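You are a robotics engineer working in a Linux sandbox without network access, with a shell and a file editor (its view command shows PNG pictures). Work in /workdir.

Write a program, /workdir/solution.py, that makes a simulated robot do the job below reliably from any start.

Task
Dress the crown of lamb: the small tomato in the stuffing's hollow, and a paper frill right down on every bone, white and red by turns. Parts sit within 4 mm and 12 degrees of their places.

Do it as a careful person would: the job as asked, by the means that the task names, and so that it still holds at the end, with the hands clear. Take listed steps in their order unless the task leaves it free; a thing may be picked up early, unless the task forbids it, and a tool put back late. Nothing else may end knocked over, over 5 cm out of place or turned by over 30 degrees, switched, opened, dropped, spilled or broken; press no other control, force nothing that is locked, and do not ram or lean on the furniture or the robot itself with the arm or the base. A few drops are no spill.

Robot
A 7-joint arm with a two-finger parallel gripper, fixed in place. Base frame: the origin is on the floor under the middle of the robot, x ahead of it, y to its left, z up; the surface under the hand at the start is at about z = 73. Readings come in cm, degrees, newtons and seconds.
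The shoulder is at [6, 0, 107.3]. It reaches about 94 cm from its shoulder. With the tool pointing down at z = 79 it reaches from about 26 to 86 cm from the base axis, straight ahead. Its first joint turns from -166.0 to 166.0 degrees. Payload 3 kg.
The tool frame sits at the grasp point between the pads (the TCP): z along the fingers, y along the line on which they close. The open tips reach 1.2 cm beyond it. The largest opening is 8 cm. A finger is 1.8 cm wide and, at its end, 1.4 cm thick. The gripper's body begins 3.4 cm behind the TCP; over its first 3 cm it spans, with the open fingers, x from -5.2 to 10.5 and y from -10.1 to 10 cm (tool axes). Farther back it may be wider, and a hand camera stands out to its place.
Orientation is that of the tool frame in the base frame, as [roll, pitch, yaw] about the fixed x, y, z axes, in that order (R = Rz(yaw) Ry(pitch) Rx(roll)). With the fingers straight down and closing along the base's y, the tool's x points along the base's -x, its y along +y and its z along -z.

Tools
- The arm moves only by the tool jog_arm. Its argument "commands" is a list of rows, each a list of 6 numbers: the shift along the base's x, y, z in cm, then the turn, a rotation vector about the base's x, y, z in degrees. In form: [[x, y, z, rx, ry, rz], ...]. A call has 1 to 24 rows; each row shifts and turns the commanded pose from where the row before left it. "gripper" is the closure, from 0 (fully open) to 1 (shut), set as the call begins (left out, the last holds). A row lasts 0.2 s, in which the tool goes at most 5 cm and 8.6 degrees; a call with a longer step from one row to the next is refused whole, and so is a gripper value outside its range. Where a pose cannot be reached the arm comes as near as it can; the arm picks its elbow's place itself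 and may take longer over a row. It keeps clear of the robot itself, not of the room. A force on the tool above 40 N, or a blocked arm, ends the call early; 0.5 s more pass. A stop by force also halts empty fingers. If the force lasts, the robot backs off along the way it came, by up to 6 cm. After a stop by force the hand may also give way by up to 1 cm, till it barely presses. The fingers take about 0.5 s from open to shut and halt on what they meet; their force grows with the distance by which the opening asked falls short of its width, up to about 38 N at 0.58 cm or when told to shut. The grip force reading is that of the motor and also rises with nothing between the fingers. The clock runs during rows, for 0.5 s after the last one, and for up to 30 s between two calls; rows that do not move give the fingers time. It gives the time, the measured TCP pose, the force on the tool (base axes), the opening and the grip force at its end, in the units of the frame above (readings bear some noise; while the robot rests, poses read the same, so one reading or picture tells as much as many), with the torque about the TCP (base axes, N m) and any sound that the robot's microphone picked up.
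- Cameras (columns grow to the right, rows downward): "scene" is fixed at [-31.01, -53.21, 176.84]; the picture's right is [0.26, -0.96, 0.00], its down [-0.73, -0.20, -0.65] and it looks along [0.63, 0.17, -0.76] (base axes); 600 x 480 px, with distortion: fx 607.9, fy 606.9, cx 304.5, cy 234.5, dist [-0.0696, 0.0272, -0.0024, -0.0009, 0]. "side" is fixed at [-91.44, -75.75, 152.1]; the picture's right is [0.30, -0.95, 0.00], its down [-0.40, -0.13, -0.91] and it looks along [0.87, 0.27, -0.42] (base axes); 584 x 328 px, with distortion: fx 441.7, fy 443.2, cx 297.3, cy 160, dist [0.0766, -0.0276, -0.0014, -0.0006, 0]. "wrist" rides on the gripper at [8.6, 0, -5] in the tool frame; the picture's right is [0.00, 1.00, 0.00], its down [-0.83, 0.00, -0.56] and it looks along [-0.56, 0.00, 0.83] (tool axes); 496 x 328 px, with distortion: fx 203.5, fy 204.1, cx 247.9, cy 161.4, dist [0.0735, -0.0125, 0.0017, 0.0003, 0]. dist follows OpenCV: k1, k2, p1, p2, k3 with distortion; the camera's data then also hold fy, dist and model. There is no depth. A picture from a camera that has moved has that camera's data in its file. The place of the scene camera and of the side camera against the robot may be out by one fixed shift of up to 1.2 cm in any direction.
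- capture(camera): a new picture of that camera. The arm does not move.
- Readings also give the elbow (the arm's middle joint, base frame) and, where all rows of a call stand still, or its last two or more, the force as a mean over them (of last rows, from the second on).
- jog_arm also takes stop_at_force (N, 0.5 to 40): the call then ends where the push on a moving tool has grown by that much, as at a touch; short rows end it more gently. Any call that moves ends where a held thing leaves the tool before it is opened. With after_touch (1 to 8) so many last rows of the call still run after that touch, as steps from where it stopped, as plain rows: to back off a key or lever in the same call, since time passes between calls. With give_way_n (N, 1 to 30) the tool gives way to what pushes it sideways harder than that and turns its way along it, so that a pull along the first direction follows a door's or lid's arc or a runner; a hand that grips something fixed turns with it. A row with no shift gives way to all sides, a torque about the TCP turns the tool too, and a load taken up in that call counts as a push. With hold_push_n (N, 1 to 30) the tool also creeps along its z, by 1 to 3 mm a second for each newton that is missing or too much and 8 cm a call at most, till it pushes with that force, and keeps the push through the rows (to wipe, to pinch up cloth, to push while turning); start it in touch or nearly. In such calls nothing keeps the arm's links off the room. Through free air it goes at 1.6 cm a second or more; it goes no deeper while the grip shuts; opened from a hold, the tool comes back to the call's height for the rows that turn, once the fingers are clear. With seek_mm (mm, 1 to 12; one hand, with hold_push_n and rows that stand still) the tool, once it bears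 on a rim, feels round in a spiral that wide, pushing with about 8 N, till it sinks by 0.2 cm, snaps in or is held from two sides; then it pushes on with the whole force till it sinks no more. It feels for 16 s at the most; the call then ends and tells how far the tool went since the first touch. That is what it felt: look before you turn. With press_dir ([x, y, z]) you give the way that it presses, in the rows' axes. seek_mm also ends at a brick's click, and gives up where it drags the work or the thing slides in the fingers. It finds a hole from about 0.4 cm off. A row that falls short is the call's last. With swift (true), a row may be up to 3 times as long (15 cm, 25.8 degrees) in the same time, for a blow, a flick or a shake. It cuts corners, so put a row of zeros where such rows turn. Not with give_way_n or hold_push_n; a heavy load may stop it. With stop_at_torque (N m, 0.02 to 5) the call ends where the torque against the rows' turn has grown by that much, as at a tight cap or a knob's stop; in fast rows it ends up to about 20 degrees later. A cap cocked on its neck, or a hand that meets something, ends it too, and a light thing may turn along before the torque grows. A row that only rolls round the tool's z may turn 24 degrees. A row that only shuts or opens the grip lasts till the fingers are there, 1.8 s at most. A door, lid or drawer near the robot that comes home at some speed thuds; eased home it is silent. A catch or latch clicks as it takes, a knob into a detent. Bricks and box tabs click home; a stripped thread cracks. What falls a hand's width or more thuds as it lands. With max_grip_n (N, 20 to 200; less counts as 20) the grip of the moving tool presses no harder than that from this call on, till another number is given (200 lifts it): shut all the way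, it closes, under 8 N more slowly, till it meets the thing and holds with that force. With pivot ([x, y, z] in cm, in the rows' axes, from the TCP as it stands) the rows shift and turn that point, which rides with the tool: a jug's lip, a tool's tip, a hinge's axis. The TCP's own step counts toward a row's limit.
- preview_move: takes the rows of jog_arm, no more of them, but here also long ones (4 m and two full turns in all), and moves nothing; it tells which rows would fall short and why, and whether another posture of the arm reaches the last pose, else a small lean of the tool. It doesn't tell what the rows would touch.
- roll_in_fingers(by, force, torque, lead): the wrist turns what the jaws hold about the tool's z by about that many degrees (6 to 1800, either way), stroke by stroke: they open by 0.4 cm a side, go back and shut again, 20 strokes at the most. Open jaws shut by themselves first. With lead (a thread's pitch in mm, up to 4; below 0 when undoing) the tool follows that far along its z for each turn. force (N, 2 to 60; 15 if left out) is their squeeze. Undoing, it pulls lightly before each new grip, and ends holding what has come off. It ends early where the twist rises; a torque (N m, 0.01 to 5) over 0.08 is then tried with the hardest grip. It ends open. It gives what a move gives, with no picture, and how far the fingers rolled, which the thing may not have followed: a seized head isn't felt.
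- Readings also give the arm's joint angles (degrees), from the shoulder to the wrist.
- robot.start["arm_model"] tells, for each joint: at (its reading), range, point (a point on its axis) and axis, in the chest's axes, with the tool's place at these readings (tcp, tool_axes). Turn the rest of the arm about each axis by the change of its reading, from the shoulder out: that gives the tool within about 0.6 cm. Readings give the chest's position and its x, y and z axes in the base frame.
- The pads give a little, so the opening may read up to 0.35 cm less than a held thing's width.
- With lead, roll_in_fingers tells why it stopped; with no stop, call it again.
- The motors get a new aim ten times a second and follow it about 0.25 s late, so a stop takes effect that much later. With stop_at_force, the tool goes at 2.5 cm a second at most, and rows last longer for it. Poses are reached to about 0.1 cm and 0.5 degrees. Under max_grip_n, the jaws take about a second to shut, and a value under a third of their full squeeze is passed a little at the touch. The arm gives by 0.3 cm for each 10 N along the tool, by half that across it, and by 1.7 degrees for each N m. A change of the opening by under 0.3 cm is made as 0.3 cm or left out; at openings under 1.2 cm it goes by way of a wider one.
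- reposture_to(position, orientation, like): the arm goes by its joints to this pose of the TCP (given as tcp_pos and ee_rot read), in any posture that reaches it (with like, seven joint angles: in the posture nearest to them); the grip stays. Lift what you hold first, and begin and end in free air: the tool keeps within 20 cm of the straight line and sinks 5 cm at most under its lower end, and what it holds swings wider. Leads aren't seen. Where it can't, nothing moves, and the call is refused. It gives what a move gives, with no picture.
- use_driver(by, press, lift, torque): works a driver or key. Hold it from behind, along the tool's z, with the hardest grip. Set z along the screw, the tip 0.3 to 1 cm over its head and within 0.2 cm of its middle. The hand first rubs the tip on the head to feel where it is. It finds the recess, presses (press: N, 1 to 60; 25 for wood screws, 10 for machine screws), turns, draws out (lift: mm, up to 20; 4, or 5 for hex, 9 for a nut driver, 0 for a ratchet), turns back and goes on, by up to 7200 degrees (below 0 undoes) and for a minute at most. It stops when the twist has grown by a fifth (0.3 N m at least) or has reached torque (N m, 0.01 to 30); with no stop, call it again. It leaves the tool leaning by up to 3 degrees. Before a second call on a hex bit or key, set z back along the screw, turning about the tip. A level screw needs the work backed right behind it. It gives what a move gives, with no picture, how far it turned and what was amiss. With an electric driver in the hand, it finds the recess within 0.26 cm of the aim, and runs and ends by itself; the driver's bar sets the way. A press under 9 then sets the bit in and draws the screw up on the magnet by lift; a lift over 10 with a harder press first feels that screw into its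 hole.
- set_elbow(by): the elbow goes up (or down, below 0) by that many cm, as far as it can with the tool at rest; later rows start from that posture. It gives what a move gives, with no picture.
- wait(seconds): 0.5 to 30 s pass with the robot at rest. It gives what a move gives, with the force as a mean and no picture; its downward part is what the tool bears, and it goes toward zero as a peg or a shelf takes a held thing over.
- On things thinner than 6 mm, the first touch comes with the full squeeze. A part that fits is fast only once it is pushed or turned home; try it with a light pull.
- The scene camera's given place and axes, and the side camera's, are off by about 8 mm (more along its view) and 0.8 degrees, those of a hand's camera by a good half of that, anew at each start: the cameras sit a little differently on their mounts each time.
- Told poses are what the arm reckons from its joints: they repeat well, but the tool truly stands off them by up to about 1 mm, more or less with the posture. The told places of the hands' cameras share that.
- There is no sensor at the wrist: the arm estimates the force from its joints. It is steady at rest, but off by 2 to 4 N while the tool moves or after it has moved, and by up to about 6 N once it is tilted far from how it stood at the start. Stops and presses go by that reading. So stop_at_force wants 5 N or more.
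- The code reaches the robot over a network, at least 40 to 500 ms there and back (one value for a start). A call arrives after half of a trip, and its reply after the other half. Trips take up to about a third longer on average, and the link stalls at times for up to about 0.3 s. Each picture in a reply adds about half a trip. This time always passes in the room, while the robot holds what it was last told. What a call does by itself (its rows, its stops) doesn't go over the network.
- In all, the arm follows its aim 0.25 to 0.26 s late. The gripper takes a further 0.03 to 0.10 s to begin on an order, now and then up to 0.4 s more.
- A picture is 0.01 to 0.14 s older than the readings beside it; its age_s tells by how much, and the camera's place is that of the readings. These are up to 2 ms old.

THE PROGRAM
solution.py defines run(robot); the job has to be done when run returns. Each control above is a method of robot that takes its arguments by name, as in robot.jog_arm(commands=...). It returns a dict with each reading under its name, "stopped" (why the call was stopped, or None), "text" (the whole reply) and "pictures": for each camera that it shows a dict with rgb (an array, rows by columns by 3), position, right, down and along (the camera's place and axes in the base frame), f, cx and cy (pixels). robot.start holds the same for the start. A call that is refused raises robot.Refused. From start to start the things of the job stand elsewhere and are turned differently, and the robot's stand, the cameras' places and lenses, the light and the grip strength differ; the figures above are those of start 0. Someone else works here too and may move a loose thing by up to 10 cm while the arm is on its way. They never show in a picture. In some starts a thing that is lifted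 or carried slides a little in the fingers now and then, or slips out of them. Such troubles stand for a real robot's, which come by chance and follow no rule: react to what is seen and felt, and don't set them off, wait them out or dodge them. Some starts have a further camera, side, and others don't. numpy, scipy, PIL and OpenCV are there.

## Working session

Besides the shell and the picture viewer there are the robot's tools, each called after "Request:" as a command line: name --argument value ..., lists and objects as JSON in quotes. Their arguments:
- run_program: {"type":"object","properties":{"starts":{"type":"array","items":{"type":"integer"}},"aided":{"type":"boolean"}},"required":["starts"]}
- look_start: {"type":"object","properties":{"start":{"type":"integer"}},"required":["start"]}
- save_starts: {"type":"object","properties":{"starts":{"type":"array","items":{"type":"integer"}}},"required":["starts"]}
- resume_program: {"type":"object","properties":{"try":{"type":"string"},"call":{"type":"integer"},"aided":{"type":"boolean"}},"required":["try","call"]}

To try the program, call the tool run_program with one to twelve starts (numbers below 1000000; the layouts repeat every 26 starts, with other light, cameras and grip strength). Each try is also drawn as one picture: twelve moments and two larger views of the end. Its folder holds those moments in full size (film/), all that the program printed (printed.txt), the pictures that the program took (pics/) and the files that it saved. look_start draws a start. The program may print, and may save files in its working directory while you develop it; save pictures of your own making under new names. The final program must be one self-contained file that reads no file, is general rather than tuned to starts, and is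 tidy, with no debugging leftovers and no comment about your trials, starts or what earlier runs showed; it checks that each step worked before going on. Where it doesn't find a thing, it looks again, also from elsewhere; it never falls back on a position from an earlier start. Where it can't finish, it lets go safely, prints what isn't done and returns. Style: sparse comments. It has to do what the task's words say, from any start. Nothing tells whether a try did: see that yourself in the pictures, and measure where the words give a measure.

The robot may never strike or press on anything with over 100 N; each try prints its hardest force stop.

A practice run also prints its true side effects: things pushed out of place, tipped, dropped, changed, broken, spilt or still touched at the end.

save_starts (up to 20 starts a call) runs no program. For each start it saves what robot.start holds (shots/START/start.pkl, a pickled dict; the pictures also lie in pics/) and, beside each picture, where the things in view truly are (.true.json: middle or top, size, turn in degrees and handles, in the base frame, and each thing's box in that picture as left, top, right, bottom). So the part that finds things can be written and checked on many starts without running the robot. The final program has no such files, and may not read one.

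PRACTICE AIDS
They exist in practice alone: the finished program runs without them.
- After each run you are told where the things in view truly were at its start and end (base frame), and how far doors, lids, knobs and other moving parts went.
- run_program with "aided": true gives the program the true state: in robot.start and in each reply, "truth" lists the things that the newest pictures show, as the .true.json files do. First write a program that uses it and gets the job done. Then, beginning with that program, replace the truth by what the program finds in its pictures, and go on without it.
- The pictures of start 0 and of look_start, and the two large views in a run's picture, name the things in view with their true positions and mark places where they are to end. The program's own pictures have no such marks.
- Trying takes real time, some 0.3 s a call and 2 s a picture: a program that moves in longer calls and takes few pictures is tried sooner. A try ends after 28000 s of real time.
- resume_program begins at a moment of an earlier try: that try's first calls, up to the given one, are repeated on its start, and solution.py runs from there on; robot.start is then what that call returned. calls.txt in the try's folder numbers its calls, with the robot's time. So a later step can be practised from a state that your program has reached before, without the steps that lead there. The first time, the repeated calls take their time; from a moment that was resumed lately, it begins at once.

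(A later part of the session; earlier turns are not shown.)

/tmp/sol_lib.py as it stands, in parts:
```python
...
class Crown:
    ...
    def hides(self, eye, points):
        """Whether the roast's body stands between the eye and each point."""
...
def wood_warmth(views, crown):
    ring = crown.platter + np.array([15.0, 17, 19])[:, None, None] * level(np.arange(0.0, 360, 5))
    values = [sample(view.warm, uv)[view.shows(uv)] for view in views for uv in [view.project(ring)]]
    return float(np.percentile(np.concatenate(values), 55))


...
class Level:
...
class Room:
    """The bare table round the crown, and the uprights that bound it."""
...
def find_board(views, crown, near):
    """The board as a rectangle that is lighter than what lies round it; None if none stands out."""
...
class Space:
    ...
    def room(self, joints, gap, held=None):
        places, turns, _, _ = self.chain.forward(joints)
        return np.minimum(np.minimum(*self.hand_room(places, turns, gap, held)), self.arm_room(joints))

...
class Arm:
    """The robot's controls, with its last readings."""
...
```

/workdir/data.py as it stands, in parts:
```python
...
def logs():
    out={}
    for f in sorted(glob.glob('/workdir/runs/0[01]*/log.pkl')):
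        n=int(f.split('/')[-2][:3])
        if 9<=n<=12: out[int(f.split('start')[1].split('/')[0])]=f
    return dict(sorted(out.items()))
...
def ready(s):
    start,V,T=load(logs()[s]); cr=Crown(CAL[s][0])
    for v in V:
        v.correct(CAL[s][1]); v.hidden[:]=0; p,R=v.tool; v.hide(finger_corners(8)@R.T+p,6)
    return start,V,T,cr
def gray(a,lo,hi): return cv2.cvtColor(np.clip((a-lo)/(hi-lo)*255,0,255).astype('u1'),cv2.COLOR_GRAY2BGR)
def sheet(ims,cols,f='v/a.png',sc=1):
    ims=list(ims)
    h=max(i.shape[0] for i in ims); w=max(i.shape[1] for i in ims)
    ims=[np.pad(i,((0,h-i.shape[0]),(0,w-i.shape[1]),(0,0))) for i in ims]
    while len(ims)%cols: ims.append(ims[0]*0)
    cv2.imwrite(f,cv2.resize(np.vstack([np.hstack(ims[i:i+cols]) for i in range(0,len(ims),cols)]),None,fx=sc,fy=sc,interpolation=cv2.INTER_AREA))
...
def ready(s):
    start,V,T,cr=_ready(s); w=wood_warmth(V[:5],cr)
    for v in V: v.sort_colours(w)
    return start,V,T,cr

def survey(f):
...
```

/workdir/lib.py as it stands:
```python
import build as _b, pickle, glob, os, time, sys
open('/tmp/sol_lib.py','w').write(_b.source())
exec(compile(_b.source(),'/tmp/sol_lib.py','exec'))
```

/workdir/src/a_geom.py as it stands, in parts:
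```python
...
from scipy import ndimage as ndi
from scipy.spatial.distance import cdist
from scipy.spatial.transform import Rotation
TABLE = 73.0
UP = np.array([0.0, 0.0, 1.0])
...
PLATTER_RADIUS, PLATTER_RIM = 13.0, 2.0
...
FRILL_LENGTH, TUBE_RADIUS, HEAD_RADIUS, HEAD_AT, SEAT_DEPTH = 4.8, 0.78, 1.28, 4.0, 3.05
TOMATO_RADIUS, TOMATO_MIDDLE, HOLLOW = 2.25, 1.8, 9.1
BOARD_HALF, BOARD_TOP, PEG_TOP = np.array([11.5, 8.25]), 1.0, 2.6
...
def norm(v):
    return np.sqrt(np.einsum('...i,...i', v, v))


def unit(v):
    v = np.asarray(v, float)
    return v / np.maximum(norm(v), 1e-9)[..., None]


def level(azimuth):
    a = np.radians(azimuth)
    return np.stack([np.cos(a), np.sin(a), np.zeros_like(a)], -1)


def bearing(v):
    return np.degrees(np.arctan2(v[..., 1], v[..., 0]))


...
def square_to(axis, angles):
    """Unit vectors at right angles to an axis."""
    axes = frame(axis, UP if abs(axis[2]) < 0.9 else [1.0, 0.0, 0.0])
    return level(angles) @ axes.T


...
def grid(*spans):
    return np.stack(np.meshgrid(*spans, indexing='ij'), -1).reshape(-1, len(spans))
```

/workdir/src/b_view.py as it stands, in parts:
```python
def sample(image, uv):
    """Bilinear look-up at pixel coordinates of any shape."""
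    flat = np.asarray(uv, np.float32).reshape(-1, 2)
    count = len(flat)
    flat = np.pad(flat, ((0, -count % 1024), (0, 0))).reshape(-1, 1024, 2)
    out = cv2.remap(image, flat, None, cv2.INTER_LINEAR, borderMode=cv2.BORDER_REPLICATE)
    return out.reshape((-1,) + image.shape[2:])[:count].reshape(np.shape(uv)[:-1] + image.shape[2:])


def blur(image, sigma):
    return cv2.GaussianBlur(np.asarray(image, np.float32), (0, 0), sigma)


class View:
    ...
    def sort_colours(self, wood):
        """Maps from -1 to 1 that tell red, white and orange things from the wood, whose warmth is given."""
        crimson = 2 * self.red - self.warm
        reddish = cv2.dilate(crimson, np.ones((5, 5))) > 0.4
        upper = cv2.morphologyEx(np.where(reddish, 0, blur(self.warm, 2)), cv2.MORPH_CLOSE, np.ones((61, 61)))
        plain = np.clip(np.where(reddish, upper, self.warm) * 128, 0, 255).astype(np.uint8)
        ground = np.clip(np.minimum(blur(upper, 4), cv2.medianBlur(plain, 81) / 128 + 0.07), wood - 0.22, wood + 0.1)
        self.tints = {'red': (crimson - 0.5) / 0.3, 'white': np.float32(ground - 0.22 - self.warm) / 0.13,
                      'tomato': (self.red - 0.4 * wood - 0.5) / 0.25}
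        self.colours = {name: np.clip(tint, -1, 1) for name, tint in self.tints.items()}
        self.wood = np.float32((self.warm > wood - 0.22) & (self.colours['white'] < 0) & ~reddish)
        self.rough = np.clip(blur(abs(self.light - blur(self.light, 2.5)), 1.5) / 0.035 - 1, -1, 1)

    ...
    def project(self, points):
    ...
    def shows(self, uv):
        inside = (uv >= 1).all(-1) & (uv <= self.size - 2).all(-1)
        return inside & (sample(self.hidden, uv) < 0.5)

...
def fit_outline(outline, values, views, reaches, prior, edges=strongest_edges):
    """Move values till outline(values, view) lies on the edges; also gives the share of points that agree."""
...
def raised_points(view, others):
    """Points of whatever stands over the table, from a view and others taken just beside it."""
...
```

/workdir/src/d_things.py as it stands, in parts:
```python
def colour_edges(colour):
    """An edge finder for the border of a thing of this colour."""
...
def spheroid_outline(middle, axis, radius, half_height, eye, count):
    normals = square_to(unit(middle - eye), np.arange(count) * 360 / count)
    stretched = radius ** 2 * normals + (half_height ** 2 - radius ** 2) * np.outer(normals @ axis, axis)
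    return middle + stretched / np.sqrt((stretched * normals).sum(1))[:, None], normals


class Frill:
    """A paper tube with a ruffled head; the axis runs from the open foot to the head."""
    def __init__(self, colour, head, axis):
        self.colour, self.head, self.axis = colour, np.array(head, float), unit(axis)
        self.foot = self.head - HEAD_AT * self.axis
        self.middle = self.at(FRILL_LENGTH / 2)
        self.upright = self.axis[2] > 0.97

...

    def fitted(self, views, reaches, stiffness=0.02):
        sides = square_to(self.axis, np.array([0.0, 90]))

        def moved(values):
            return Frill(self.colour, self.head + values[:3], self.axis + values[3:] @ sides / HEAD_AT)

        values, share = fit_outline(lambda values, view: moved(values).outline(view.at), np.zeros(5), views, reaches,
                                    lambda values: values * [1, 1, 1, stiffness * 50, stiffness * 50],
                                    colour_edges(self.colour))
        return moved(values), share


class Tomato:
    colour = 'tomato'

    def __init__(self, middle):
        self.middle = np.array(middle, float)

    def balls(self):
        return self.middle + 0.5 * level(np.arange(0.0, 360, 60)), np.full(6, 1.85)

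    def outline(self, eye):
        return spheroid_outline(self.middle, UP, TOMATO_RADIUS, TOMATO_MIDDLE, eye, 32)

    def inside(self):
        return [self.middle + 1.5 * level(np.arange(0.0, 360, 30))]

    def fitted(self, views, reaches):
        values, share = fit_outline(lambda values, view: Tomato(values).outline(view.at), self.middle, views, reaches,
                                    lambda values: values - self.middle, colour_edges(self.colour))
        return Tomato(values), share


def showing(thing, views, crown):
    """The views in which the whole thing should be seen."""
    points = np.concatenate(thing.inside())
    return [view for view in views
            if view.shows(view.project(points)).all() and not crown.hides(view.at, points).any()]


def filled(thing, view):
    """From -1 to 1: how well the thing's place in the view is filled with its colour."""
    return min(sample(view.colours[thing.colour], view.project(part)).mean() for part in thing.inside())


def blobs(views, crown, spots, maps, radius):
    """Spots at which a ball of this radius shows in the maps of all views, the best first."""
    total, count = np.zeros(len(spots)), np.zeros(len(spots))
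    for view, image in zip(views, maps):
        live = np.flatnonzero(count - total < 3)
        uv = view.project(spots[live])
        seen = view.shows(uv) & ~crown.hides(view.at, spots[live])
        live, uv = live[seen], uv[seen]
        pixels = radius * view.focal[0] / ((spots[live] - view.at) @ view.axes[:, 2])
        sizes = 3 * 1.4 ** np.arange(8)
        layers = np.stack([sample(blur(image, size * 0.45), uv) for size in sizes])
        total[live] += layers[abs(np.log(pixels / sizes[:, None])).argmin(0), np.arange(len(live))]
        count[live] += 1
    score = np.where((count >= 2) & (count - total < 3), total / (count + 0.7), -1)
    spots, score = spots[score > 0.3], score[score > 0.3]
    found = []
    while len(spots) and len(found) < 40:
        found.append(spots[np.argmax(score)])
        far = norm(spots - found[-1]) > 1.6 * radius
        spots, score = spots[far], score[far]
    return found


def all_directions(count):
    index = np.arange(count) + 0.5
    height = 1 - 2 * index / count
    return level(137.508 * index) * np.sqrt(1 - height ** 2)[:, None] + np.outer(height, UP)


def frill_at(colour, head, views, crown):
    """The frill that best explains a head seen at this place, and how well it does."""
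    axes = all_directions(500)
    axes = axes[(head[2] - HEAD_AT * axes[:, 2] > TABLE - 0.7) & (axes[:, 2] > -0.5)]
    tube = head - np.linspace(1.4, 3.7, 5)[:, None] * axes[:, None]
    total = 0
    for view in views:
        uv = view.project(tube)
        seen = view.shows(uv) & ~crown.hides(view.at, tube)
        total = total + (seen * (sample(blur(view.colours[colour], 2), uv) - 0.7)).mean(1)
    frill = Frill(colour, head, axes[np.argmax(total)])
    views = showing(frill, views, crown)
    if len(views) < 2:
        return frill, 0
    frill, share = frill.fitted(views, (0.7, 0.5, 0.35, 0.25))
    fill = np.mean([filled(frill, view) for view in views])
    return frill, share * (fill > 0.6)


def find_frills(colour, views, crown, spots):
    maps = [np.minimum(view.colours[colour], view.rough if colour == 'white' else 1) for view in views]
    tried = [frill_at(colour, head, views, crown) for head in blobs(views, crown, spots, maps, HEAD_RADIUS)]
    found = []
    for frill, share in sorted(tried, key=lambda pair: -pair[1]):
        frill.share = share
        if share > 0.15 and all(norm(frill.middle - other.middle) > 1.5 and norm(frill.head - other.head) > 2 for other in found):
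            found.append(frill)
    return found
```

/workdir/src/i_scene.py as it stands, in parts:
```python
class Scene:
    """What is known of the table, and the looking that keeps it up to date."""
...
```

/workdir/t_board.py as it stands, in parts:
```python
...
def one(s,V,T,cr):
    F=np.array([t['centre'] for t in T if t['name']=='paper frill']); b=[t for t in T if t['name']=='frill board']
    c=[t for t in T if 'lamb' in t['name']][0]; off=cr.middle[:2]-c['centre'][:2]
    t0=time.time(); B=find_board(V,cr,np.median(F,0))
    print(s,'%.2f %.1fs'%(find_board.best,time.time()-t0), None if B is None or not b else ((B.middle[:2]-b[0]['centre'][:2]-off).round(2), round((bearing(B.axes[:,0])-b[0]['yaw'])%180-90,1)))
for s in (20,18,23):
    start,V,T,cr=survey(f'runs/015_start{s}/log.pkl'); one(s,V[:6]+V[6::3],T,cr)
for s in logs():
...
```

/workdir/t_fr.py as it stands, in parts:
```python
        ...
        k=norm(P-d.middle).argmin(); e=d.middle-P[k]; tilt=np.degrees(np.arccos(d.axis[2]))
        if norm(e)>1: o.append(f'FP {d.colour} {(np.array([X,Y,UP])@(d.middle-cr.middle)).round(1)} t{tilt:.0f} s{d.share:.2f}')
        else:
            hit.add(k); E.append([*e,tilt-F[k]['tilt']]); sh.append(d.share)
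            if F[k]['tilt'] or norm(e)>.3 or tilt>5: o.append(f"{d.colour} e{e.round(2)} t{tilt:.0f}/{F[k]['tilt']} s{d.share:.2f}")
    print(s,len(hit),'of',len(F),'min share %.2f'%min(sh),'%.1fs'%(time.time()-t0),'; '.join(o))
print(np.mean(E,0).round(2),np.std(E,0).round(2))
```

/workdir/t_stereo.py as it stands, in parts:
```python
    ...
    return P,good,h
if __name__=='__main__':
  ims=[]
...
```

```bash
cd /workdir && python3 - <<'E'
s=open('src/d_things.py').read()
old=s[s.index("    def fitted(self, views, reaches, stiffness=0.02):"):s.index("class Tomato:")]
new='''    def fitted(self, views, reaches, resting=False):
        """The frill as the views show it; a resting one keeps its height and its slope."""
        sides = square_to(self.axis, np.array([0.0, 90]))
        stiffness = [1, 1, 300, 300, 300 if self.upright else 1] if resting else 1

        def moved(values):
            return Frill(self.colour, self.head + values[:3], self.axis + values[3:] @ sides / HEAD_AT)

        values, share = fit_outline(lambda values, view: moved(values).outline(view.at), np.zeros(5), views, reaches,
                                    lambda values: values * stiffness, colour_edges(self.colour))
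        return moved(values), share

    def rests(self, floor):
        """The frill standing, and lying, on a floor of this height."""
        sloped = np.cos(np.radians(LYING_SLOPE)) * level(bearing(self.axis)) + np.sin(np.radians(LYING_SLOPE)) * UP
        return [Frill(self.colour, [*self.head[:2], floor + height], axis)
                for height, axis in ((HEAD_AT, UP), (HEAD_RADIUS, sloped))]


'''
s=s.replace(old,new)
s=s.replace("self.upright = self.axis[2] > 0.97","self.upright = self.axis[2] > 0.999")
old=s[s.index("class Tomato:"):s.index("def showing(")]
new='''class Tomato:
    colour, axis, upright = 'tomato', UP, True

    def __init__(self, middle):
        self.middle = self.head = np.array(middle, float)

    def balls(self):
        return self.middle + 0.5 * level(np.arange(0.0, 360, 60)), np.full(6, 1.85)

    def outline(self, eye):
        return spheroid_outline(self.middle, UP, TOMATO_RADIUS, TOMATO_MIDDLE, eye, 32)

    def inside(self):
        return [self.middle + 1.5 * level(np.arange(0.0, 360, 30))]

    def fitted(self, views, reaches, resting=False):
        stiffness = [1, 1, 300 if resting else 1]
        values, share = fit_outline(lambda values, view: Tomato(values).outline(view.at), self.middle, views, reaches,
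                                    lambda values: (values - self.middle) * stiffness, colour_edges(self.colour))
        return Tomato(values), share


'''
s=s.replace(old,new)
old=s[s.index("def frill_at("):]
new='''def frill_at(colour, head, views, crown):
    """The frill whose tube best fits a head seen at this place."""
    axes = all_directions(500)
    axes = axes[(head[2] - HEAD_AT * axes[:, 2] > TABLE - 0.7) & (axes[:, 2] > -0.5)]
    tube = head - np.linspace(1.4, 3.7, 5)[:, None] * axes[:, None]
    total = 0
    for view in views:
        uv = view.project(tube)
        seen = view.shows(uv) & ~crown.hides(view.at, tube)
        total = total + (seen * (sample(blur(view.colours[colour], 2), uv) - 0.7)).mean(1)
    return Frill(colour, head, axes[np.argmax(total)])


def measured(thing, views, crown, board):
    """The thing fitted to the views, as resting on the table or the board where that fits as well, and its support."""
    views = showing(thing, views, crown)
    if len(views) < 2:
        return thing, 0
    thing, share = thing.fitted(views, (0.7, 0.5, 0.35, 0.25))
    if isinstance(thing, Frill):
        floor = TABLE + BOARD_TOP * bool(board and board.distance(thing.head * [1, 1, 0] + TABLE * UP) < 0)
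        for rest in thing.rests(floor):
            if abs(rest.head[2] - thing.head[2]) < 0.7 and rest.axis @ thing.axis > 0.7:
                rest, rest_share = rest.fitted(views, (0.5, 0.35, 0.25), resting=True)
                if rest_share > 0.88 * share:
                    thing, share = rest, rest_share
                    break
    return thing, share * (np.mean([filled(thing, view) for view in views]) > 0.6)


def find_tomato(views, crown, spots):
    places = blobs(views, crown, spots, [view.colours['tomato'] for view in views], TOMATO_RADIUS)[:8]
    tomato, share = max((measured(Tomato(place), views, crown, None) for place in places),
                        key=lambda pair: pair[1], default=(None, 0))
    find_tomato.share = share
    return tomato if share > 0.35 else None


def find_frills(colour, views, crown, board, spots):
    """The frills of a colour, the surest first."""
    maps = [np.minimum(view.colours[colour], view.rough if colour == 'white' else 1) for view in views]
    tried = [measured(frill_at(colour, head, views, crown), views, crown, board)
             for head in blobs(views, crown, spots, maps, HEAD_RADIUS)]
    found = []
    for frill, share in sorted(tried, key=lambda pair: -pair[1]):
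        frill.share = share
        if share > 0.2 and all(norm(frill.middle - other.middle) > 1.5 and norm(frill.head - other.head) > 2 for other in found):
            found.append(frill)
    return found
'''
s=s.replace(old,new)
open('src/d_things.py','w').write(s)
s=open('src/a_geom.py').read()
s=s.replace("TOMATO_RADIUS, TOMATO_MIDDLE, HOLLOW =","LYING_SLOPE = 7.0\nTOMATO_RADIUS, TOMATO_MIDDLE, HOLLOW =")
s=s.replace("from scipy.spatial.distance import cdist","from scipy.optimize import linear_sum_assignment\nfrom scipy.spatial import cKDTree\nfrom scipy.spatial.distance import cdist")
s+='''

def snapped(points, step):
    """The distinct nodes of a grid that lie nearest to the points."""
    return np.unique(np.round(points / step), axis=0) * step


def away_from(points, centres, radii):
    """Distance from each point to the nearest of the balls."""
    radii, distance = np.broadcast_to(radii, len(centres)), np.full(len(points), np.inf)
    for radius in np.unique(radii):
        distance = np.minimum(distance, cKDTree(centres[radii == radius]).query(points)[0] - radius)
    return distance
'''
open('src/a_geom.py','w').write(s)

s=open('src/i_scene.py').read()
s+='''
    def take_stock(self, views, points):
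        """Tell the loose things from the clutter among the raised points."""
        crown = self.crown
        points = points[np.min([Level(TABLE + 0.8).distance(points)] + [upright.distance(points) - 1
                                                                        for upright in self.room.uprights], 0) > 0]
        spots = snapped((snapped(points, 1.0)[:, None] + grid(*[np.arange(-1, 1.1, 0.5)] * 3)).reshape(-1, 3), 0.5)
        spots = spots[(crown.distance(spots) > 0.6) & (away_from(spots, *crown.balls()) > 0.6)
                      & (spots[:, 2] > TABLE + 0.9) & (spots[:, 2] < TABLE + 13)]
        if not self.tomato_home():
            self.tomato = find_tomato(views, crown, spots)
        for thing in filter(None, [self.tomato, *self.seated.values()]):
            spots = spots[away_from(spots, *thing.balls()) > 0.9]
        heads = blobs(views, crown, spots, [view.colours['red'] for view in views], HEAD_RADIUS)
        near = self.board.middle if self.board else np.median(heads or [crown.middle], 0)
        self.board = find_board(views, crown, near)
        self.loose = [frill for colour in ('white', 'red')
                      for frill in find_frills(colour, views, crown, self.board, spots)[:self.wanted(colour) + 9]]
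        points = points[norm((points - crown.platter)[:, :2]) > PLATTER_RADIUS + 1.5]
        for thing in filter(None, [self.tomato, *self.loose]):
            points = points[away_from(points, *thing.balls()) > 1.8]
        for solid in filter(None, [self.board, *self.room.uprights]):
            points = points[solid.distance(points) > 2.8]
        columns = snapped(points, 1.4)
        columns = snapped((columns[:, None] - np.outer(np.arange(0, 21, 1.4), UP)).reshape(-1, 3), 1.4)
        self.clutter = columns[columns[:, 2] > TABLE], np.full((columns[:, 2] > TABLE).sum(), 0.9)

    def tomato_home(self):
        return bool(self.tomato) and norm((self.tomato.middle - self.crown.hollow)[:2]) < 0.35

    def wanted(self, colour):
        return 6 - sum(frill.colour == colour for frill in self.seated.values())
'''
open('src/i_scene.py','w').write(s)
E
cat > t_stock.py <<'E'
from data import *
class Fake:
    def __init__(s,start): s.start=start
def report(sc,T,cr):
    F=[t for t in T if t['name']=='paper frill']; c=[t for t in T if 'lamb' in t['name']][0]; yaw=c['yaw']+90.; X=level(yaw);Y=np.cross(UP,X); off=np.r_[cr.middle[:2]-c['centre'][:2],0]
    P=np.array([t['centre'] for t in F])+off; o=[]; hit=set(); sh=[]
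    for d in sc.loose:
        k=norm(P-d.middle).argmin(); e=d.middle-P[k]; tilt=np.degrees(np.arccos(min(d.axis[2],1)))
        if norm(e)>1: o.append(f'FP {d.colour} {(np.array([X,Y,UP])@(d.middle-cr.middle)).round(1)} t{tilt:.0f} s{d.share:.2f}')
        else:
            hit.add(k); sh.append(d.share)
            if F[k]['tilt'] or norm(e)>.3 or tilt>1: o.append(f"{d.colour} e{e.round(2)} t{tilt:.0f}/{F[k]['tilt']} s{d.share:.2f}")
    tm=[t for t in T if 'tomato' in t['name']][0]
    print(len(hit),'of',len(F),'min share %.2f'%min(sh),'tomato',None if not sc.tomato else (sc.tomato.middle-tm['centre']-off).round(2),'%.2f'%find_tomato.share,'clutter',len(sc.clutter[0]),'; '.join(o))
if __name__=='__main__':
  ims=[]
  for s in (20,18,23):
    start,V,T,cr=survey(f'runs/015_start{s}/log.pkl'); sc=Scene(Arm(Fake(start))); sc.crown=cr; sc.room=Room(V[:6],cr,sc.chain.shoulder)
    t=time.time(); P=np.concatenate([raised_points(V[6+3*i],V[7+3*i:9+3*i]) for i in range(8)]); t1=time.time()
    sc.take_stock(V[:6]+V[6::3],P); print(s,t1-t,time.time()-t1); report(sc,T,cr)
    im=np.zeros((480,480,3),'u1'); px=lambda p:tuple(int(a) for a in (p[:2]-cr.middle[:2]+60)[::-1]*4)
    for c in sc.clutter[0][np.argsort(sc.clutter[0][:,2])]: cv2.circle(im,px(c),3,(255,int((c[2]-73)*12),0),-1)
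    for f in sc.loose: cv2.circle(im,px(f.head),5,(255,255,255) if f.colour=='white' else (0,0,255),1)
    cv2.circle(im,px(cr.middle),52,(0,255,0),1); cv2.circle(im,px(sc.tomato.middle),9,(0,128,255),1); ims.append(im)
  sheet(ims,3)
E
python3 t_stock.py
```

```text
Traceback (most recent call last):
  File "/workdir/t_stock.py", line 20, in <module>
    sc.take_stock(V[:6]+V[6::3],P); print(s,t1-t,time.time()-t1); report(sc,T,cr)
    ~~~~~~~~~~~~~^^^^^^^^^^^^^^^^^
  File "/tmp/sol_lib.py", line 1113, in take_stock
    self.tomato = find_tomato(views, crown, spots)
                  ~~~~~~~~~~~^^^^^^^^^^^^^^^^^^^^^
  File "/tmp/sol_lib.py", line 577, in find_tomato
    places = blobs(views, crown, spots, [view.colours['tomato'] for view in views], TOMATO_RADIUS)[:8]
             ~~~~~^^^^^^^^^^^^^^^^^^^^^^^^^^^^^^^^^^^^^^^^^^^^^^^^^^^^^^^^^^^^^^^^^^^^^^^^^^^^^^^^
  File "/tmp/sol_lib.py", line 527, in blobs
    layers = np.stack([sample(blur(image, size * 0.45), uv) for size in sizes])
                       ~~~~~~^^^^^^^^^^^^^^^^^^^^^^^^^^^^^^
  File "/tmp/sol_lib.py", line 119, in sample
    out = cv2.remap(image, flat, None, cv2.INTER_LINEAR, borderMode=cv2.BORDER_REPLICATE)
cv2.error: OpenCV(4.12.0) /io/opencv/modules/imgproc/src/imgwarp.cpp:1703: error: (-215:Assertion failed) !_map1.empty() in function 'remap'
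```

View /workdir/v/a.png

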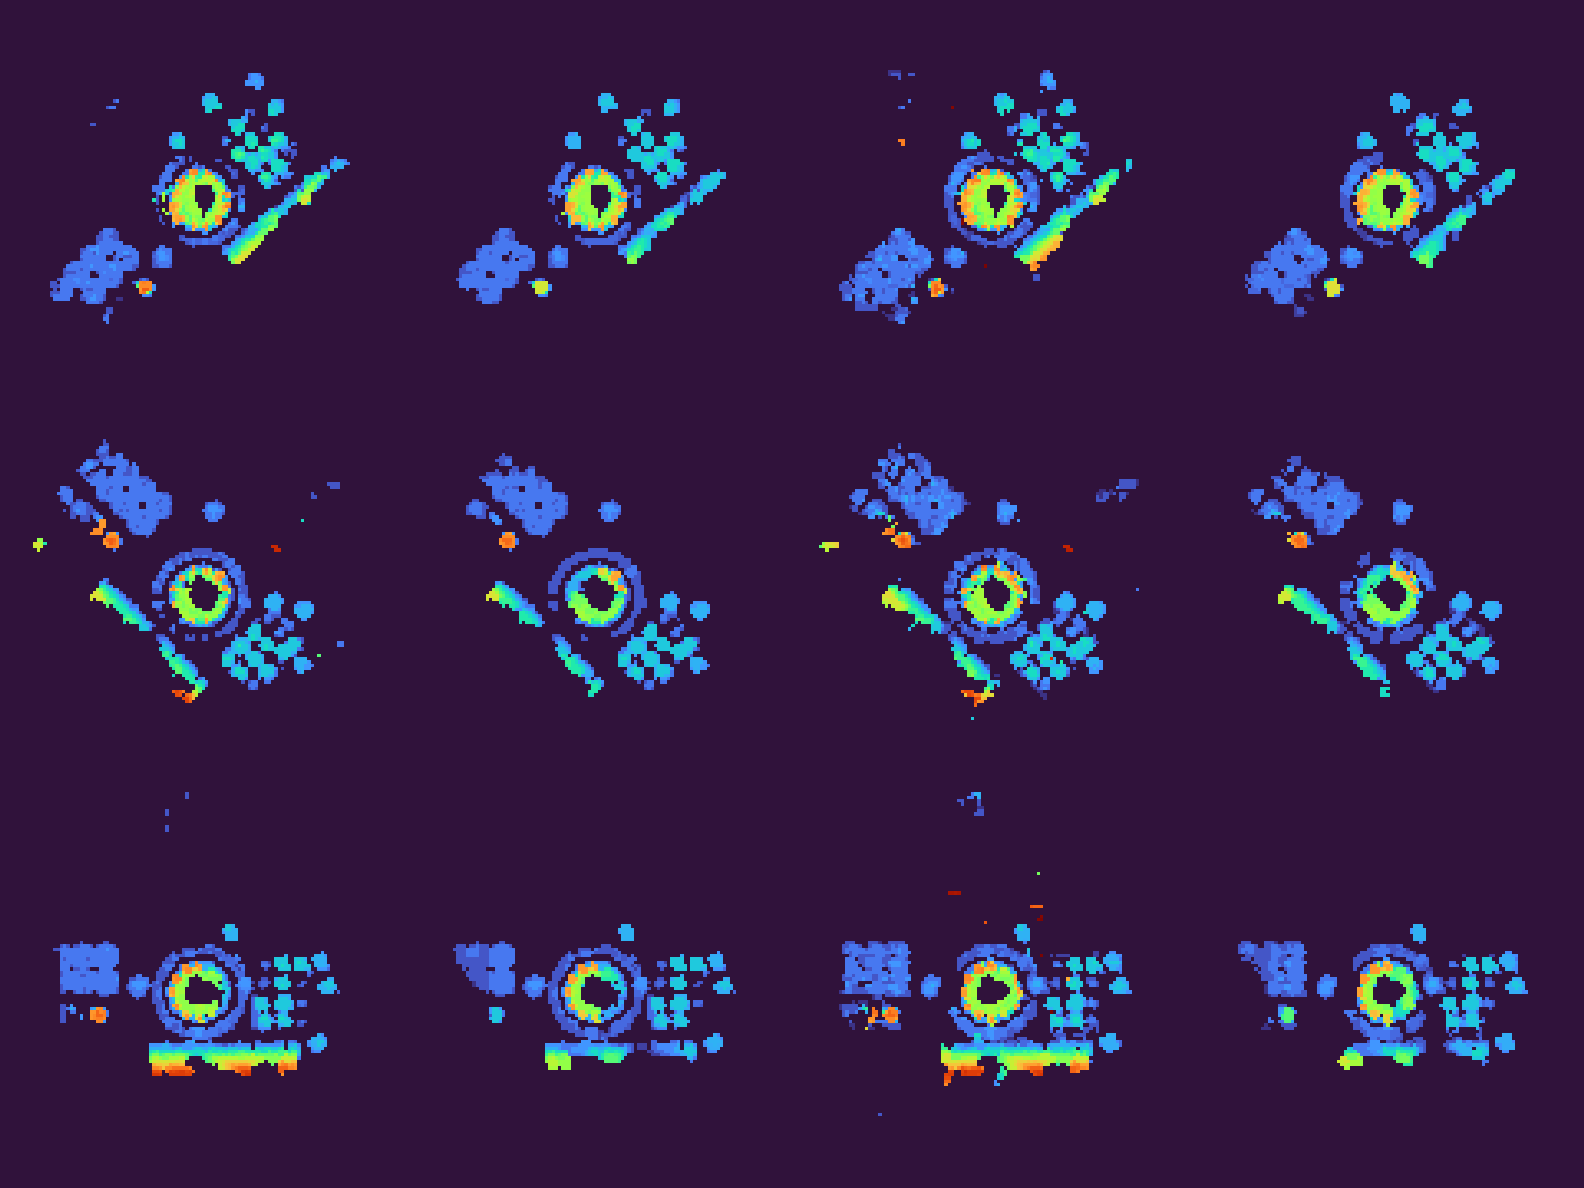

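```bash
cd /workdir && sed -i 's/np.pad(flat, ((0, -count % 1024), (0, 0)))/np.pad(flat, ((0, 1024 - count % 1024), (0, 0)))/' src/b_view.py && python3 t_stock.py
```

```text
20 3.9401638507843018 7.592378616333008
11 of 12 min share 0.71 tomato None 0.00 clutter 482 FP white [-11.8 -48.1   3.1] t123 s0.46; FP white [ -4.3 -42.6   2.4] t115 s0.43; FP white [-12.  -36.1   2.1] t116 s0.41; FP white [ -4.7 -28.5   2. ] t121 s0.41; FP white [-12.4 -28.4   2.1] t121 s0.41; FP white [-11.8 -41.    3.2] t56 s0.40; FP white [ -3.9 -36.    2.2] t111 s0.38; FP white [-11.9 -43.5   2.1] t120 s0.36; FP white [  6.5 -43.2   1.1] t83 s0.36; FP white [ -9.8 -42.8   3. ] t61 s0.36Traceback (most recent call last):
  File "/workdir/t_stock.py", line 24, in <module>
    cv2.circle(im,px(cr.middle),52,(0,255,0),1); cv2.circle(im,px(sc.tomato.middle),9,(0,128,255),1); ims.append(im)
                                                                  ^^^^^^^^^^^^^^^^
AttributeError: 'NoneType' object has no attribute 'middle'
```

```bash
cd /workdir && cat > t_x.py <<'E'
from data import *
ims=[]
for s,ks in ((20,(0,9,18)),(18,(0,9,18)),(23,(0,9,18))):
    start,V,T,cr=survey(f'runs/015_start{s}/log.pkl'); tm=[t for t in T if 'tomato' in t['name']][0]; t=Tomato(tm['centre'])
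    U=showing(t,V[:6]+V[6::3],cr)
    print(s,[round(float(filled(t,v)),2) for v in U],measured(t,U,cr,None)[1], wood_warmth(V[:6],cr))
    for v in U[:2]:
        print('  ',[sample(m,v.project(t.inside()[0])).mean().round(2) for m in (v.red,v.warm,v.light)])
        ims+= [v.rgb[...,::-1],gray(v.colours['tomato'],-1,1)]
sheet(ims,4,sc=.8)
E
python3 t_x.py
```

```text
20 [0.28, 0.59, 0.33, 0.34, 0.38, 0.42, 0.49, 0.51] 0.0 0.4772070646286011
   [np.float32(0.77), np.float32(1.06), np.float32(4.79)]
   [np.float32(0.94), np.float32(1.3), np.float32(4.5)]
18 [0.85, 0.88, 0.8, 0.64, 0.64, 0.69, 0.81] 0.8660715 0.5960809588432312
   [np.float32(1.05), np.float32(1.58), np.float32(4.15)]
   [np.float32(1.04), np.float32(1.57), np.float32(4.27)]
23 [0.43, -0.12, 0.5, 0.59, 0.5, 0.84, 0.64] 0.0 0.6353435516357422
   [np.float32(0.95), np.float32(1.31), np.float32(4.31)]
   [np.float32(0.67), np.float32(1.05), np.float32(4.32)]
```

View /workdir/v/a.png

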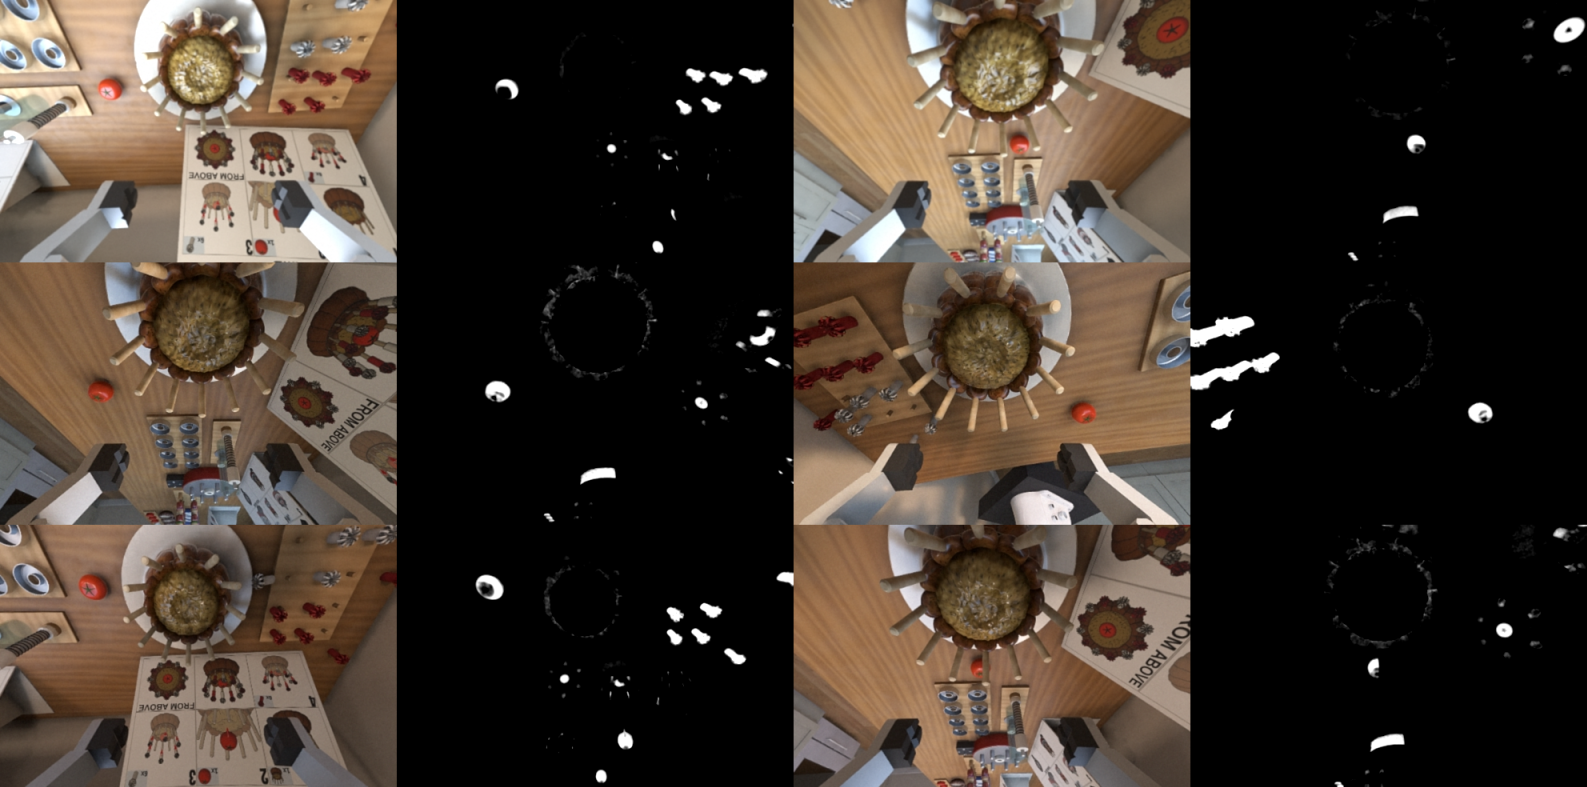

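```bash
cd /workdir && cat > t_x.py <<'E'
from data import *
pc=lambda a:np.percentile(a,[5,25,50,75,95]).round(2)
for s in list(logs())[::3]:
    start,V,T,cr=ready(s); tm=[t for t in T if 'tomato' in t['name']][0]; t=Tomato(tm['centre'])
    U=showing(t,V,cr); a=[];w=[];r=[]
    for v in U:
        uv=v.project(t.inside()[0]); a.append(np.c_[sample(v.red,uv),sample(v.warm,uv)])
        uv=v.project(t.middle+(t.inside()[0]-t.middle)*2.1); w.append(np.c_[sample(v.red,uv),sample(v.warm,uv)])
    for v in V:
        for f in T:
            if f['name']=='paper frill':
                uv=v.project(Frill('red',np.add(f['centre'],[0,0,1.6]),UP).inside()[0])
                x=np.c_[sample(v.red,uv),sample(v.warm,uv)]
                if v.shows(uv).all() and (2*x[:,0]-x[:,1]).mean()>.5: r.append(x)
    a,w,r=map(np.concatenate,(a,w,r)); f=lambda x:x[:,0]-.35*x[:,1]; g=lambda x:2*x[:,0]-x[:,1]
    print(s,'%.2f'%wood_warmth(V[:5],cr),'tom',pc(f(a)),'wood',pc(f(w))[[1,2,3]],'crim tom',pc(g(a))[2:],'red',pc(g(r))[:3])
E
python3 t_x.py
```

```text
0 0.57 tom [0.16 0.41 0.48 0.55 0.59] wood [0.06 0.08 0.2 ] crim tom [0.58 0.62 0.66] red [0.72 0.97 1.08]
3 0.71 tom [0.05 0.33 0.45 0.57 0.59] wood [0.08 0.1  0.19] crim tom [0.46 0.57 0.61] red [0.85 1.06 1.18]
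6 0.56 tom [0.36 0.47 0.49 0.5  0.53] wood [0.04 0.05 0.08] crim tom [0.51 0.58 0.69] red [0.5  0.95 1.07]
9 0.66 tom [0.25 0.52 0.57 0.59 0.62] wood [0.09 0.1  0.18] crim tom [0.61 0.7  0.78] red [0.76 0.99 1.12]
12 0.57 tom [0.46 0.52 0.56 0.57 0.59] wood [0.06 0.1  0.2 ] crim tom [0.62 0.67 0.73] red [0.68 0.9  1.03]
15 0.63 tom [0.08 0.36 0.5  0.56 0.59] wood [0.07 0.09 0.11] crim tom [0.59 0.66 0.73] red [0.79 0.97 1.08]
18 0.60 tom [0.23 0.48 0.5  0.51 0.57] wood [0.07 0.08 0.1 ] crim tom [0.49 0.6  0.73] red [0.72 0.98 1.08]
21 0.45 tom [0.02 0.34 0.48 0.51 0.53] wood [0.05 0.06 0.07] crim tom [0.52 0.58 0.72] red [0.74 0.94 1.07]
24 0.75 tom [0.28 0.49 0.52 0.53 0.54] wood [0.09 0.1  0.11] crim tom [0.5  0.55 0.63] red [0.65 0.92 1.05]
```

```bash
cd /workdir && python3 - <<'E'
s=open('src/b_view.py').read()
s=s.replace("""'tomato': (self.red - 0.4 * wood - 0.5) / 0.25}""","""'tomato': cv2.morphologyEx(self.red - 0.35 * self.warm - 0.28, cv2.MORPH_CLOSE, np.ones((7, 7))) / 0.1}""")
open('src/b_view.py','w').write(s)
s=open('src/d_things.py').read()
s=s.replace("""    places = blobs(views, crown, spots, [view.colours['tomato'] for view in views], TOMATO_RADIUS)[:8]
""","""    maps = [np.clip(np.minimum(view.tints['tomato'], 4 - 3 * view.tints['red']), -1, 1) for view in views]
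    places = blobs(views, crown, spots, maps, TOMATO_RADIUS)[:8]
""")
s=s.replace("""return thing, share * (np.mean([filled(thing, view) for view in views]) > 0.6)""","""return thing, share * (np.median([filled(thing, view) for view in views]) > 0.5)""")
s=s.replace("if share > 0.2 and all","if share > 0.48 and all")
open('src/d_things.py','w').write(s)
E
python3 t_stock.py
```

```text
20 6.344417333602905 8.334816932678223
11 of 12 min share 0.71 tomato [-0.03 -0.06  0.17] 0.87 clutter 673 
18 4.024995803833008 7.753235578536987
11 of 12 min share 0.59 tomato [-0.01 -0.05  0.19] 0.91 clutter 918 FP white [ -4.5 -49.1   3. ] t65 s0.53
23 5.840390682220459 10.403267860412598
11 of 12 min share 0.59 tomato [-0.08 -0.07  0.18] 0.92 clutter 464 white e[ 0.04 -0.08  0.29] t2/0 s0.70; white e[-0.04  0.06  0.09] t55/59 s0.59; FP white [ -4.3 -40.7   3.4] t65 s0.56
```

View /workdir/v/a.png

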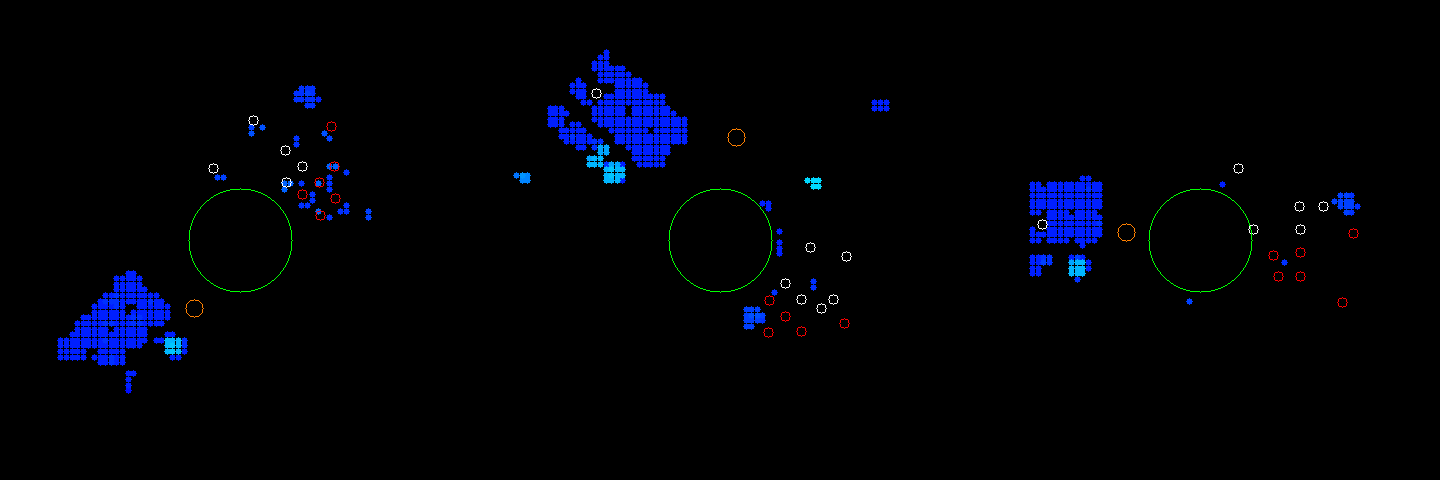

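```bash
cd /workdir && cat > t_x.py <<'E'
from t_stock import *
ims=[]
for s,col,p in ((20,'white',(19.2,60.1,75.4)),(18,'red',(66.2,-35.9,76.4)),(18,'red',(62.1,-31.8,76.4)),(23,'white',(54.9,33.9,75.4))):
    start,V,T,cr=survey(f'runs/015_start{s}/log.pkl'); f=Frill(col,np.add(p,[0,0,1.6]),UP); U=V[:6]+V[6::3]
    W=showing(f,U,cr); print(s,[U.index(v) for v in W],[round(float(filled(f,v)),2) for v in W],measured(f,U,cr,None)[1])
    row=[]
    for v in U:
        uv=v.project(f.head)
        if v.shows(uv) and not cr.hides(v.at,f.head):
            c=lambda a:cv2.resize(cv2.getRectSubPix(a,(60,60),tuple(map(float,uv))),None,fx=2.5,fy=2.5)
            row.append(np.vstack([c(v.rgb[...,::-1].copy()),c(gray(np.minimum(v.colours[col],v.rough if col=='white' else 1),-1,1))]))
    ims.append(np.hstack(row))
sheet(ims,1)
E
python3 t_x.py
```

```text
20 [4, 5, 11] [-0.27, -0.25, 1.0] 0.0
18 [0, 2, 3, 4, 5, 6, 9, 11, 13] [0.93, 0.98, 0.34, -1.0, 1.0, 1.0, 0.94, 0.97, 0.97] 0.7328397
18 [0, 2, 3, 4, 5, 6, 9, 11, 13] [0.96, 1.0, 1.0, 0.33, 0.99, 0.95, 0.97, 0.98, 0.67] 0.72718364
23 [4, 5, 9, 10, 13] [-0.4, -0.02, 0.18, 0.69, 0.72] 0.0
```

View /workdir/v/a.png

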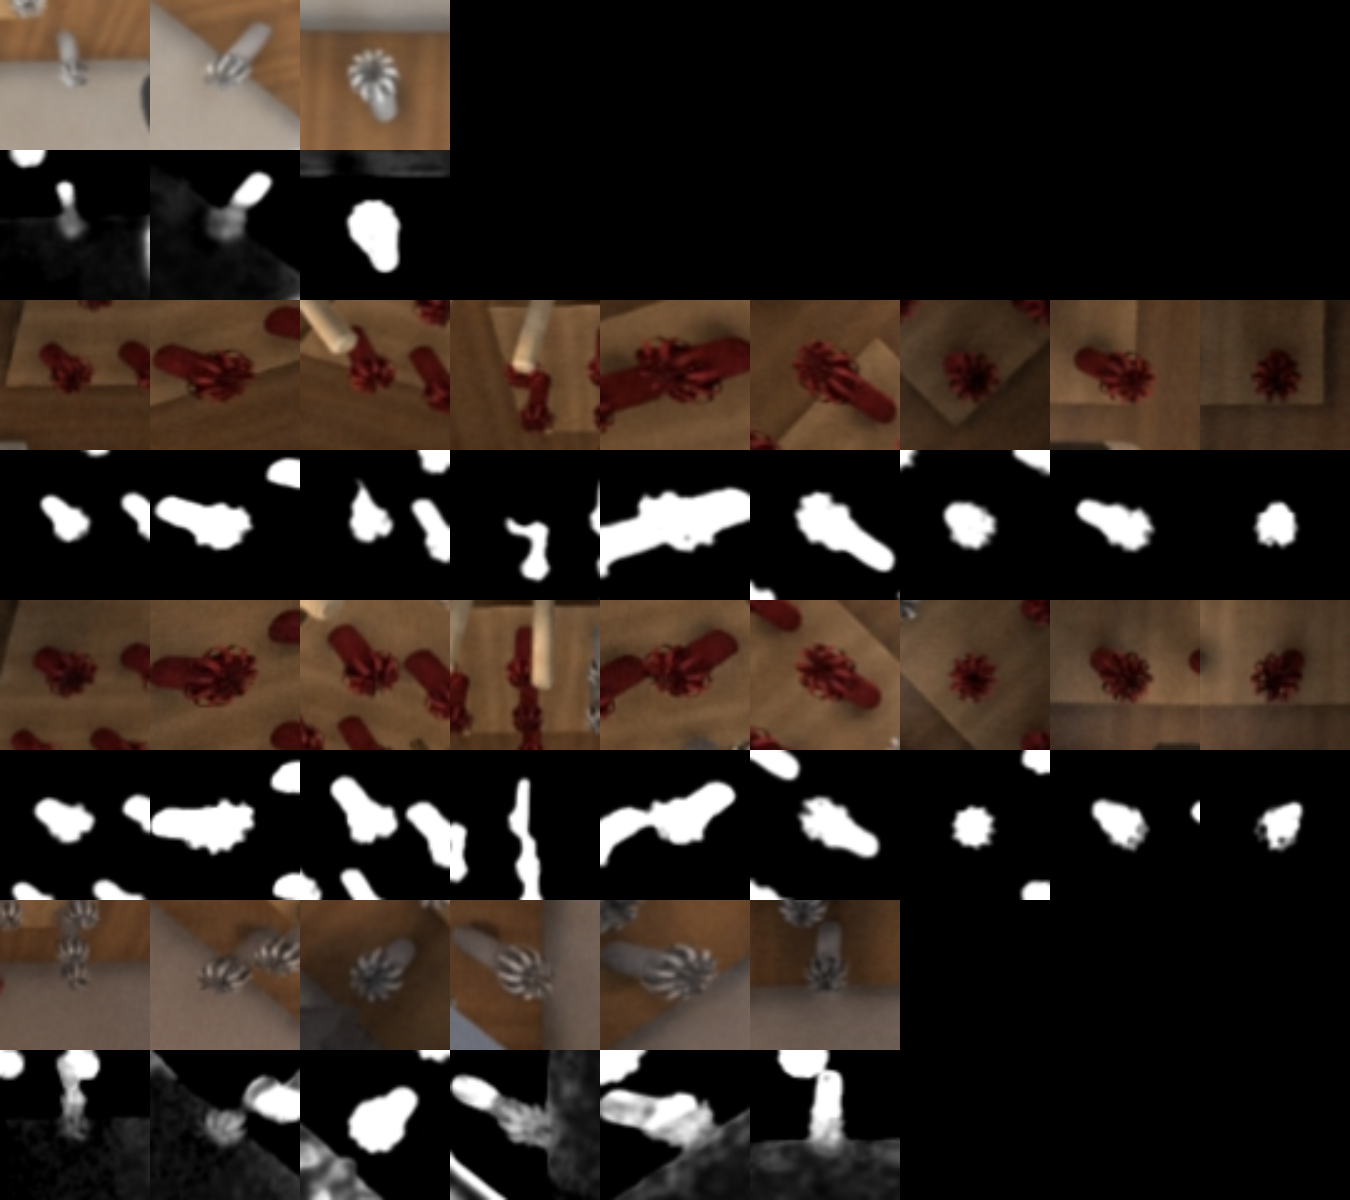

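```bash
cd /workdir && python3 - <<'E'
s=open('src/d_things.py').read()
old=s[s.index("def blobs("):s.index("def all_directions(")]
new='''def blobs(views, crown, spots, maps, radius):
    """Spots at which a ball of this radius shows in the maps, the best first; steep views count most."""
    total, count = np.zeros(len(spots)), np.zeros(len(spots))
    sizes = 3 * 1.4 ** np.arange(8)
    for view, image in zip(views, maps):
        uv = view.project(spots)
        seen = np.flatnonzero(view.shows(uv) & ~crown.hides(view.at, spots))
        pixels = radius * view.focal[0] / ((spots[seen] - view.at) @ view.axes[:, 2])
        layers = np.stack([sample(blur(image, size * 0.45), uv[seen]) for size in sizes])
        weight = unit(view.at - spots[seen])[:, 2] ** 4
        total[seen] += weight * layers[abs(np.log(pixels / sizes[:, None])).argmin(0), np.arange(len(seen))]
        count[seen] += weight
    score = total / (count + 0.4)
    spots, score = spots[score > 0.25], score[score > 0.25]
    found = []
    while len(spots) and len(found) < 40:
        found.append(spots[np.argmax(score)])
        far = norm(spots - found[-1]) > 1.6 * radius
        spots, score = spots[far], score[far]
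    return found


'''
s=s.replace(old,new)
s=s.replace("""    views = showing(thing, views, crown)
    if len(views) < 2:
        return thing, 0
""","""    views = [view for view in showing(thing, views, crown) if filled(thing, view) > 0]
    views = sorted(views, key=lambda view: norm(view.at - thing.middle))[:12]
    if len(views) < 2:
        return thing, 0
""")
s=s.replace("""def find_tomato(views, crown, spots):
    maps = [np.clip(np.minimum(view.tints['tomato'], 4 - 3 * view.tints['red']), -1, 1) for view in views]
    places = blobs(views, crown, spots, maps, TOMATO_RADIUS)[:8]
""","""def find_tomato(views, crown, spots):
    maps = [np.clip(np.minimum(view.tints['tomato'], 4 - 3 * view.tints['red']), -1, 1) for view in views[::3]]
    places = blobs(views[::3], crown, spots, maps, TOMATO_RADIUS)[:4]
""")
s=s.replace("""else 1) for view in views]
    tried = [measured(frill_at(colour, head, views, crown), views, crown, board)
             for head in blobs(views, crown, spots, maps, HEAD_RADIUS)]""","""else 1) for view in views[::3]]
    tried = [measured(frill_at(colour, head, views[::3], crown), views, crown, board)
             for head in blobs(views[::3], crown, spots, maps, HEAD_RADIUS)]""")
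s=s.replace("return spheroid_outline(self.middle, UP, TOMATO_RADIUS, TOMATO_MIDDLE, eye, 32)","return spheroid_outline(self.middle + 0.17 * UP, UP, TOMATO_RADIUS, TOMATO_MIDDLE, eye, 32)")
open('src/d_things.py','w').write(s)
s=open('src/i_scene.py').read()
s=s.replace("heads = blobs(views, crown, spots, [view.colours['red'] for view in views], HEAD_RADIUS)","heads = blobs(views[::3], crown, spots, [view.colours['red'] for view in views[::3]], HEAD_RADIUS)")
s=s.replace("find_board(views, crown, near)","find_board(views[::3], crown, near)")
s=s.replace("""        columns = snapped(points, 1.4)
""","""        wooden = seen = 0
        for view in views:
            uv = view.project(points)
            shown = view.shows(uv) & ~crown.hides(view.at, points)
            wooden, seen = wooden + shown * sample(view.wood, uv), seen + shown
        points = points[(wooden < 0.6 * seen) | (points[:, 2] < TABLE + 2.2)]
        points = points[cKDTree(points).query_ball_point(points, 1.5, return_length=True) > 15]
        columns = snapped(points, 1.4)
""")
open('src/i_scene.py','w').write(s)
E
sed -i 's/sc.take_stock(V\[:6\]+V\[6::3\],P)/sc.take_stock(V[6:],P)/' t_stock.py; python3 t_stock.py
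```

```text
20 5.279775142669678 16.313045740127563
11 of 12 min share 0.75 tomato [-0.03 -0.02  0.  ] 0.92 clutter 482 FP white [-13.2  36.4   3.3] t3 s0.84; FP white [-0.9 24.4  0.6] t28 s0.57
18 3.6716251373291016 13.399096965789795
12 of 12 min share 0.60 tomato [ 0.   -0.08  0.1 ] 0.97 clutter 787 FP red [ 20.4 -14.1   5.1] t50 s0.62
23 4.877906322479248 19.63881540298462
10 of 12 min share 0.65 tomato [-0.05 -0.08  0.06] 0.97 clutter 447 white e[-0.03  0.03  0.07] t54/59 s0.65; FP white [  7.4 -31.5   2.4] t39 s0.48; FP red [16.2 36.6  3.1] t58 s0.59
```

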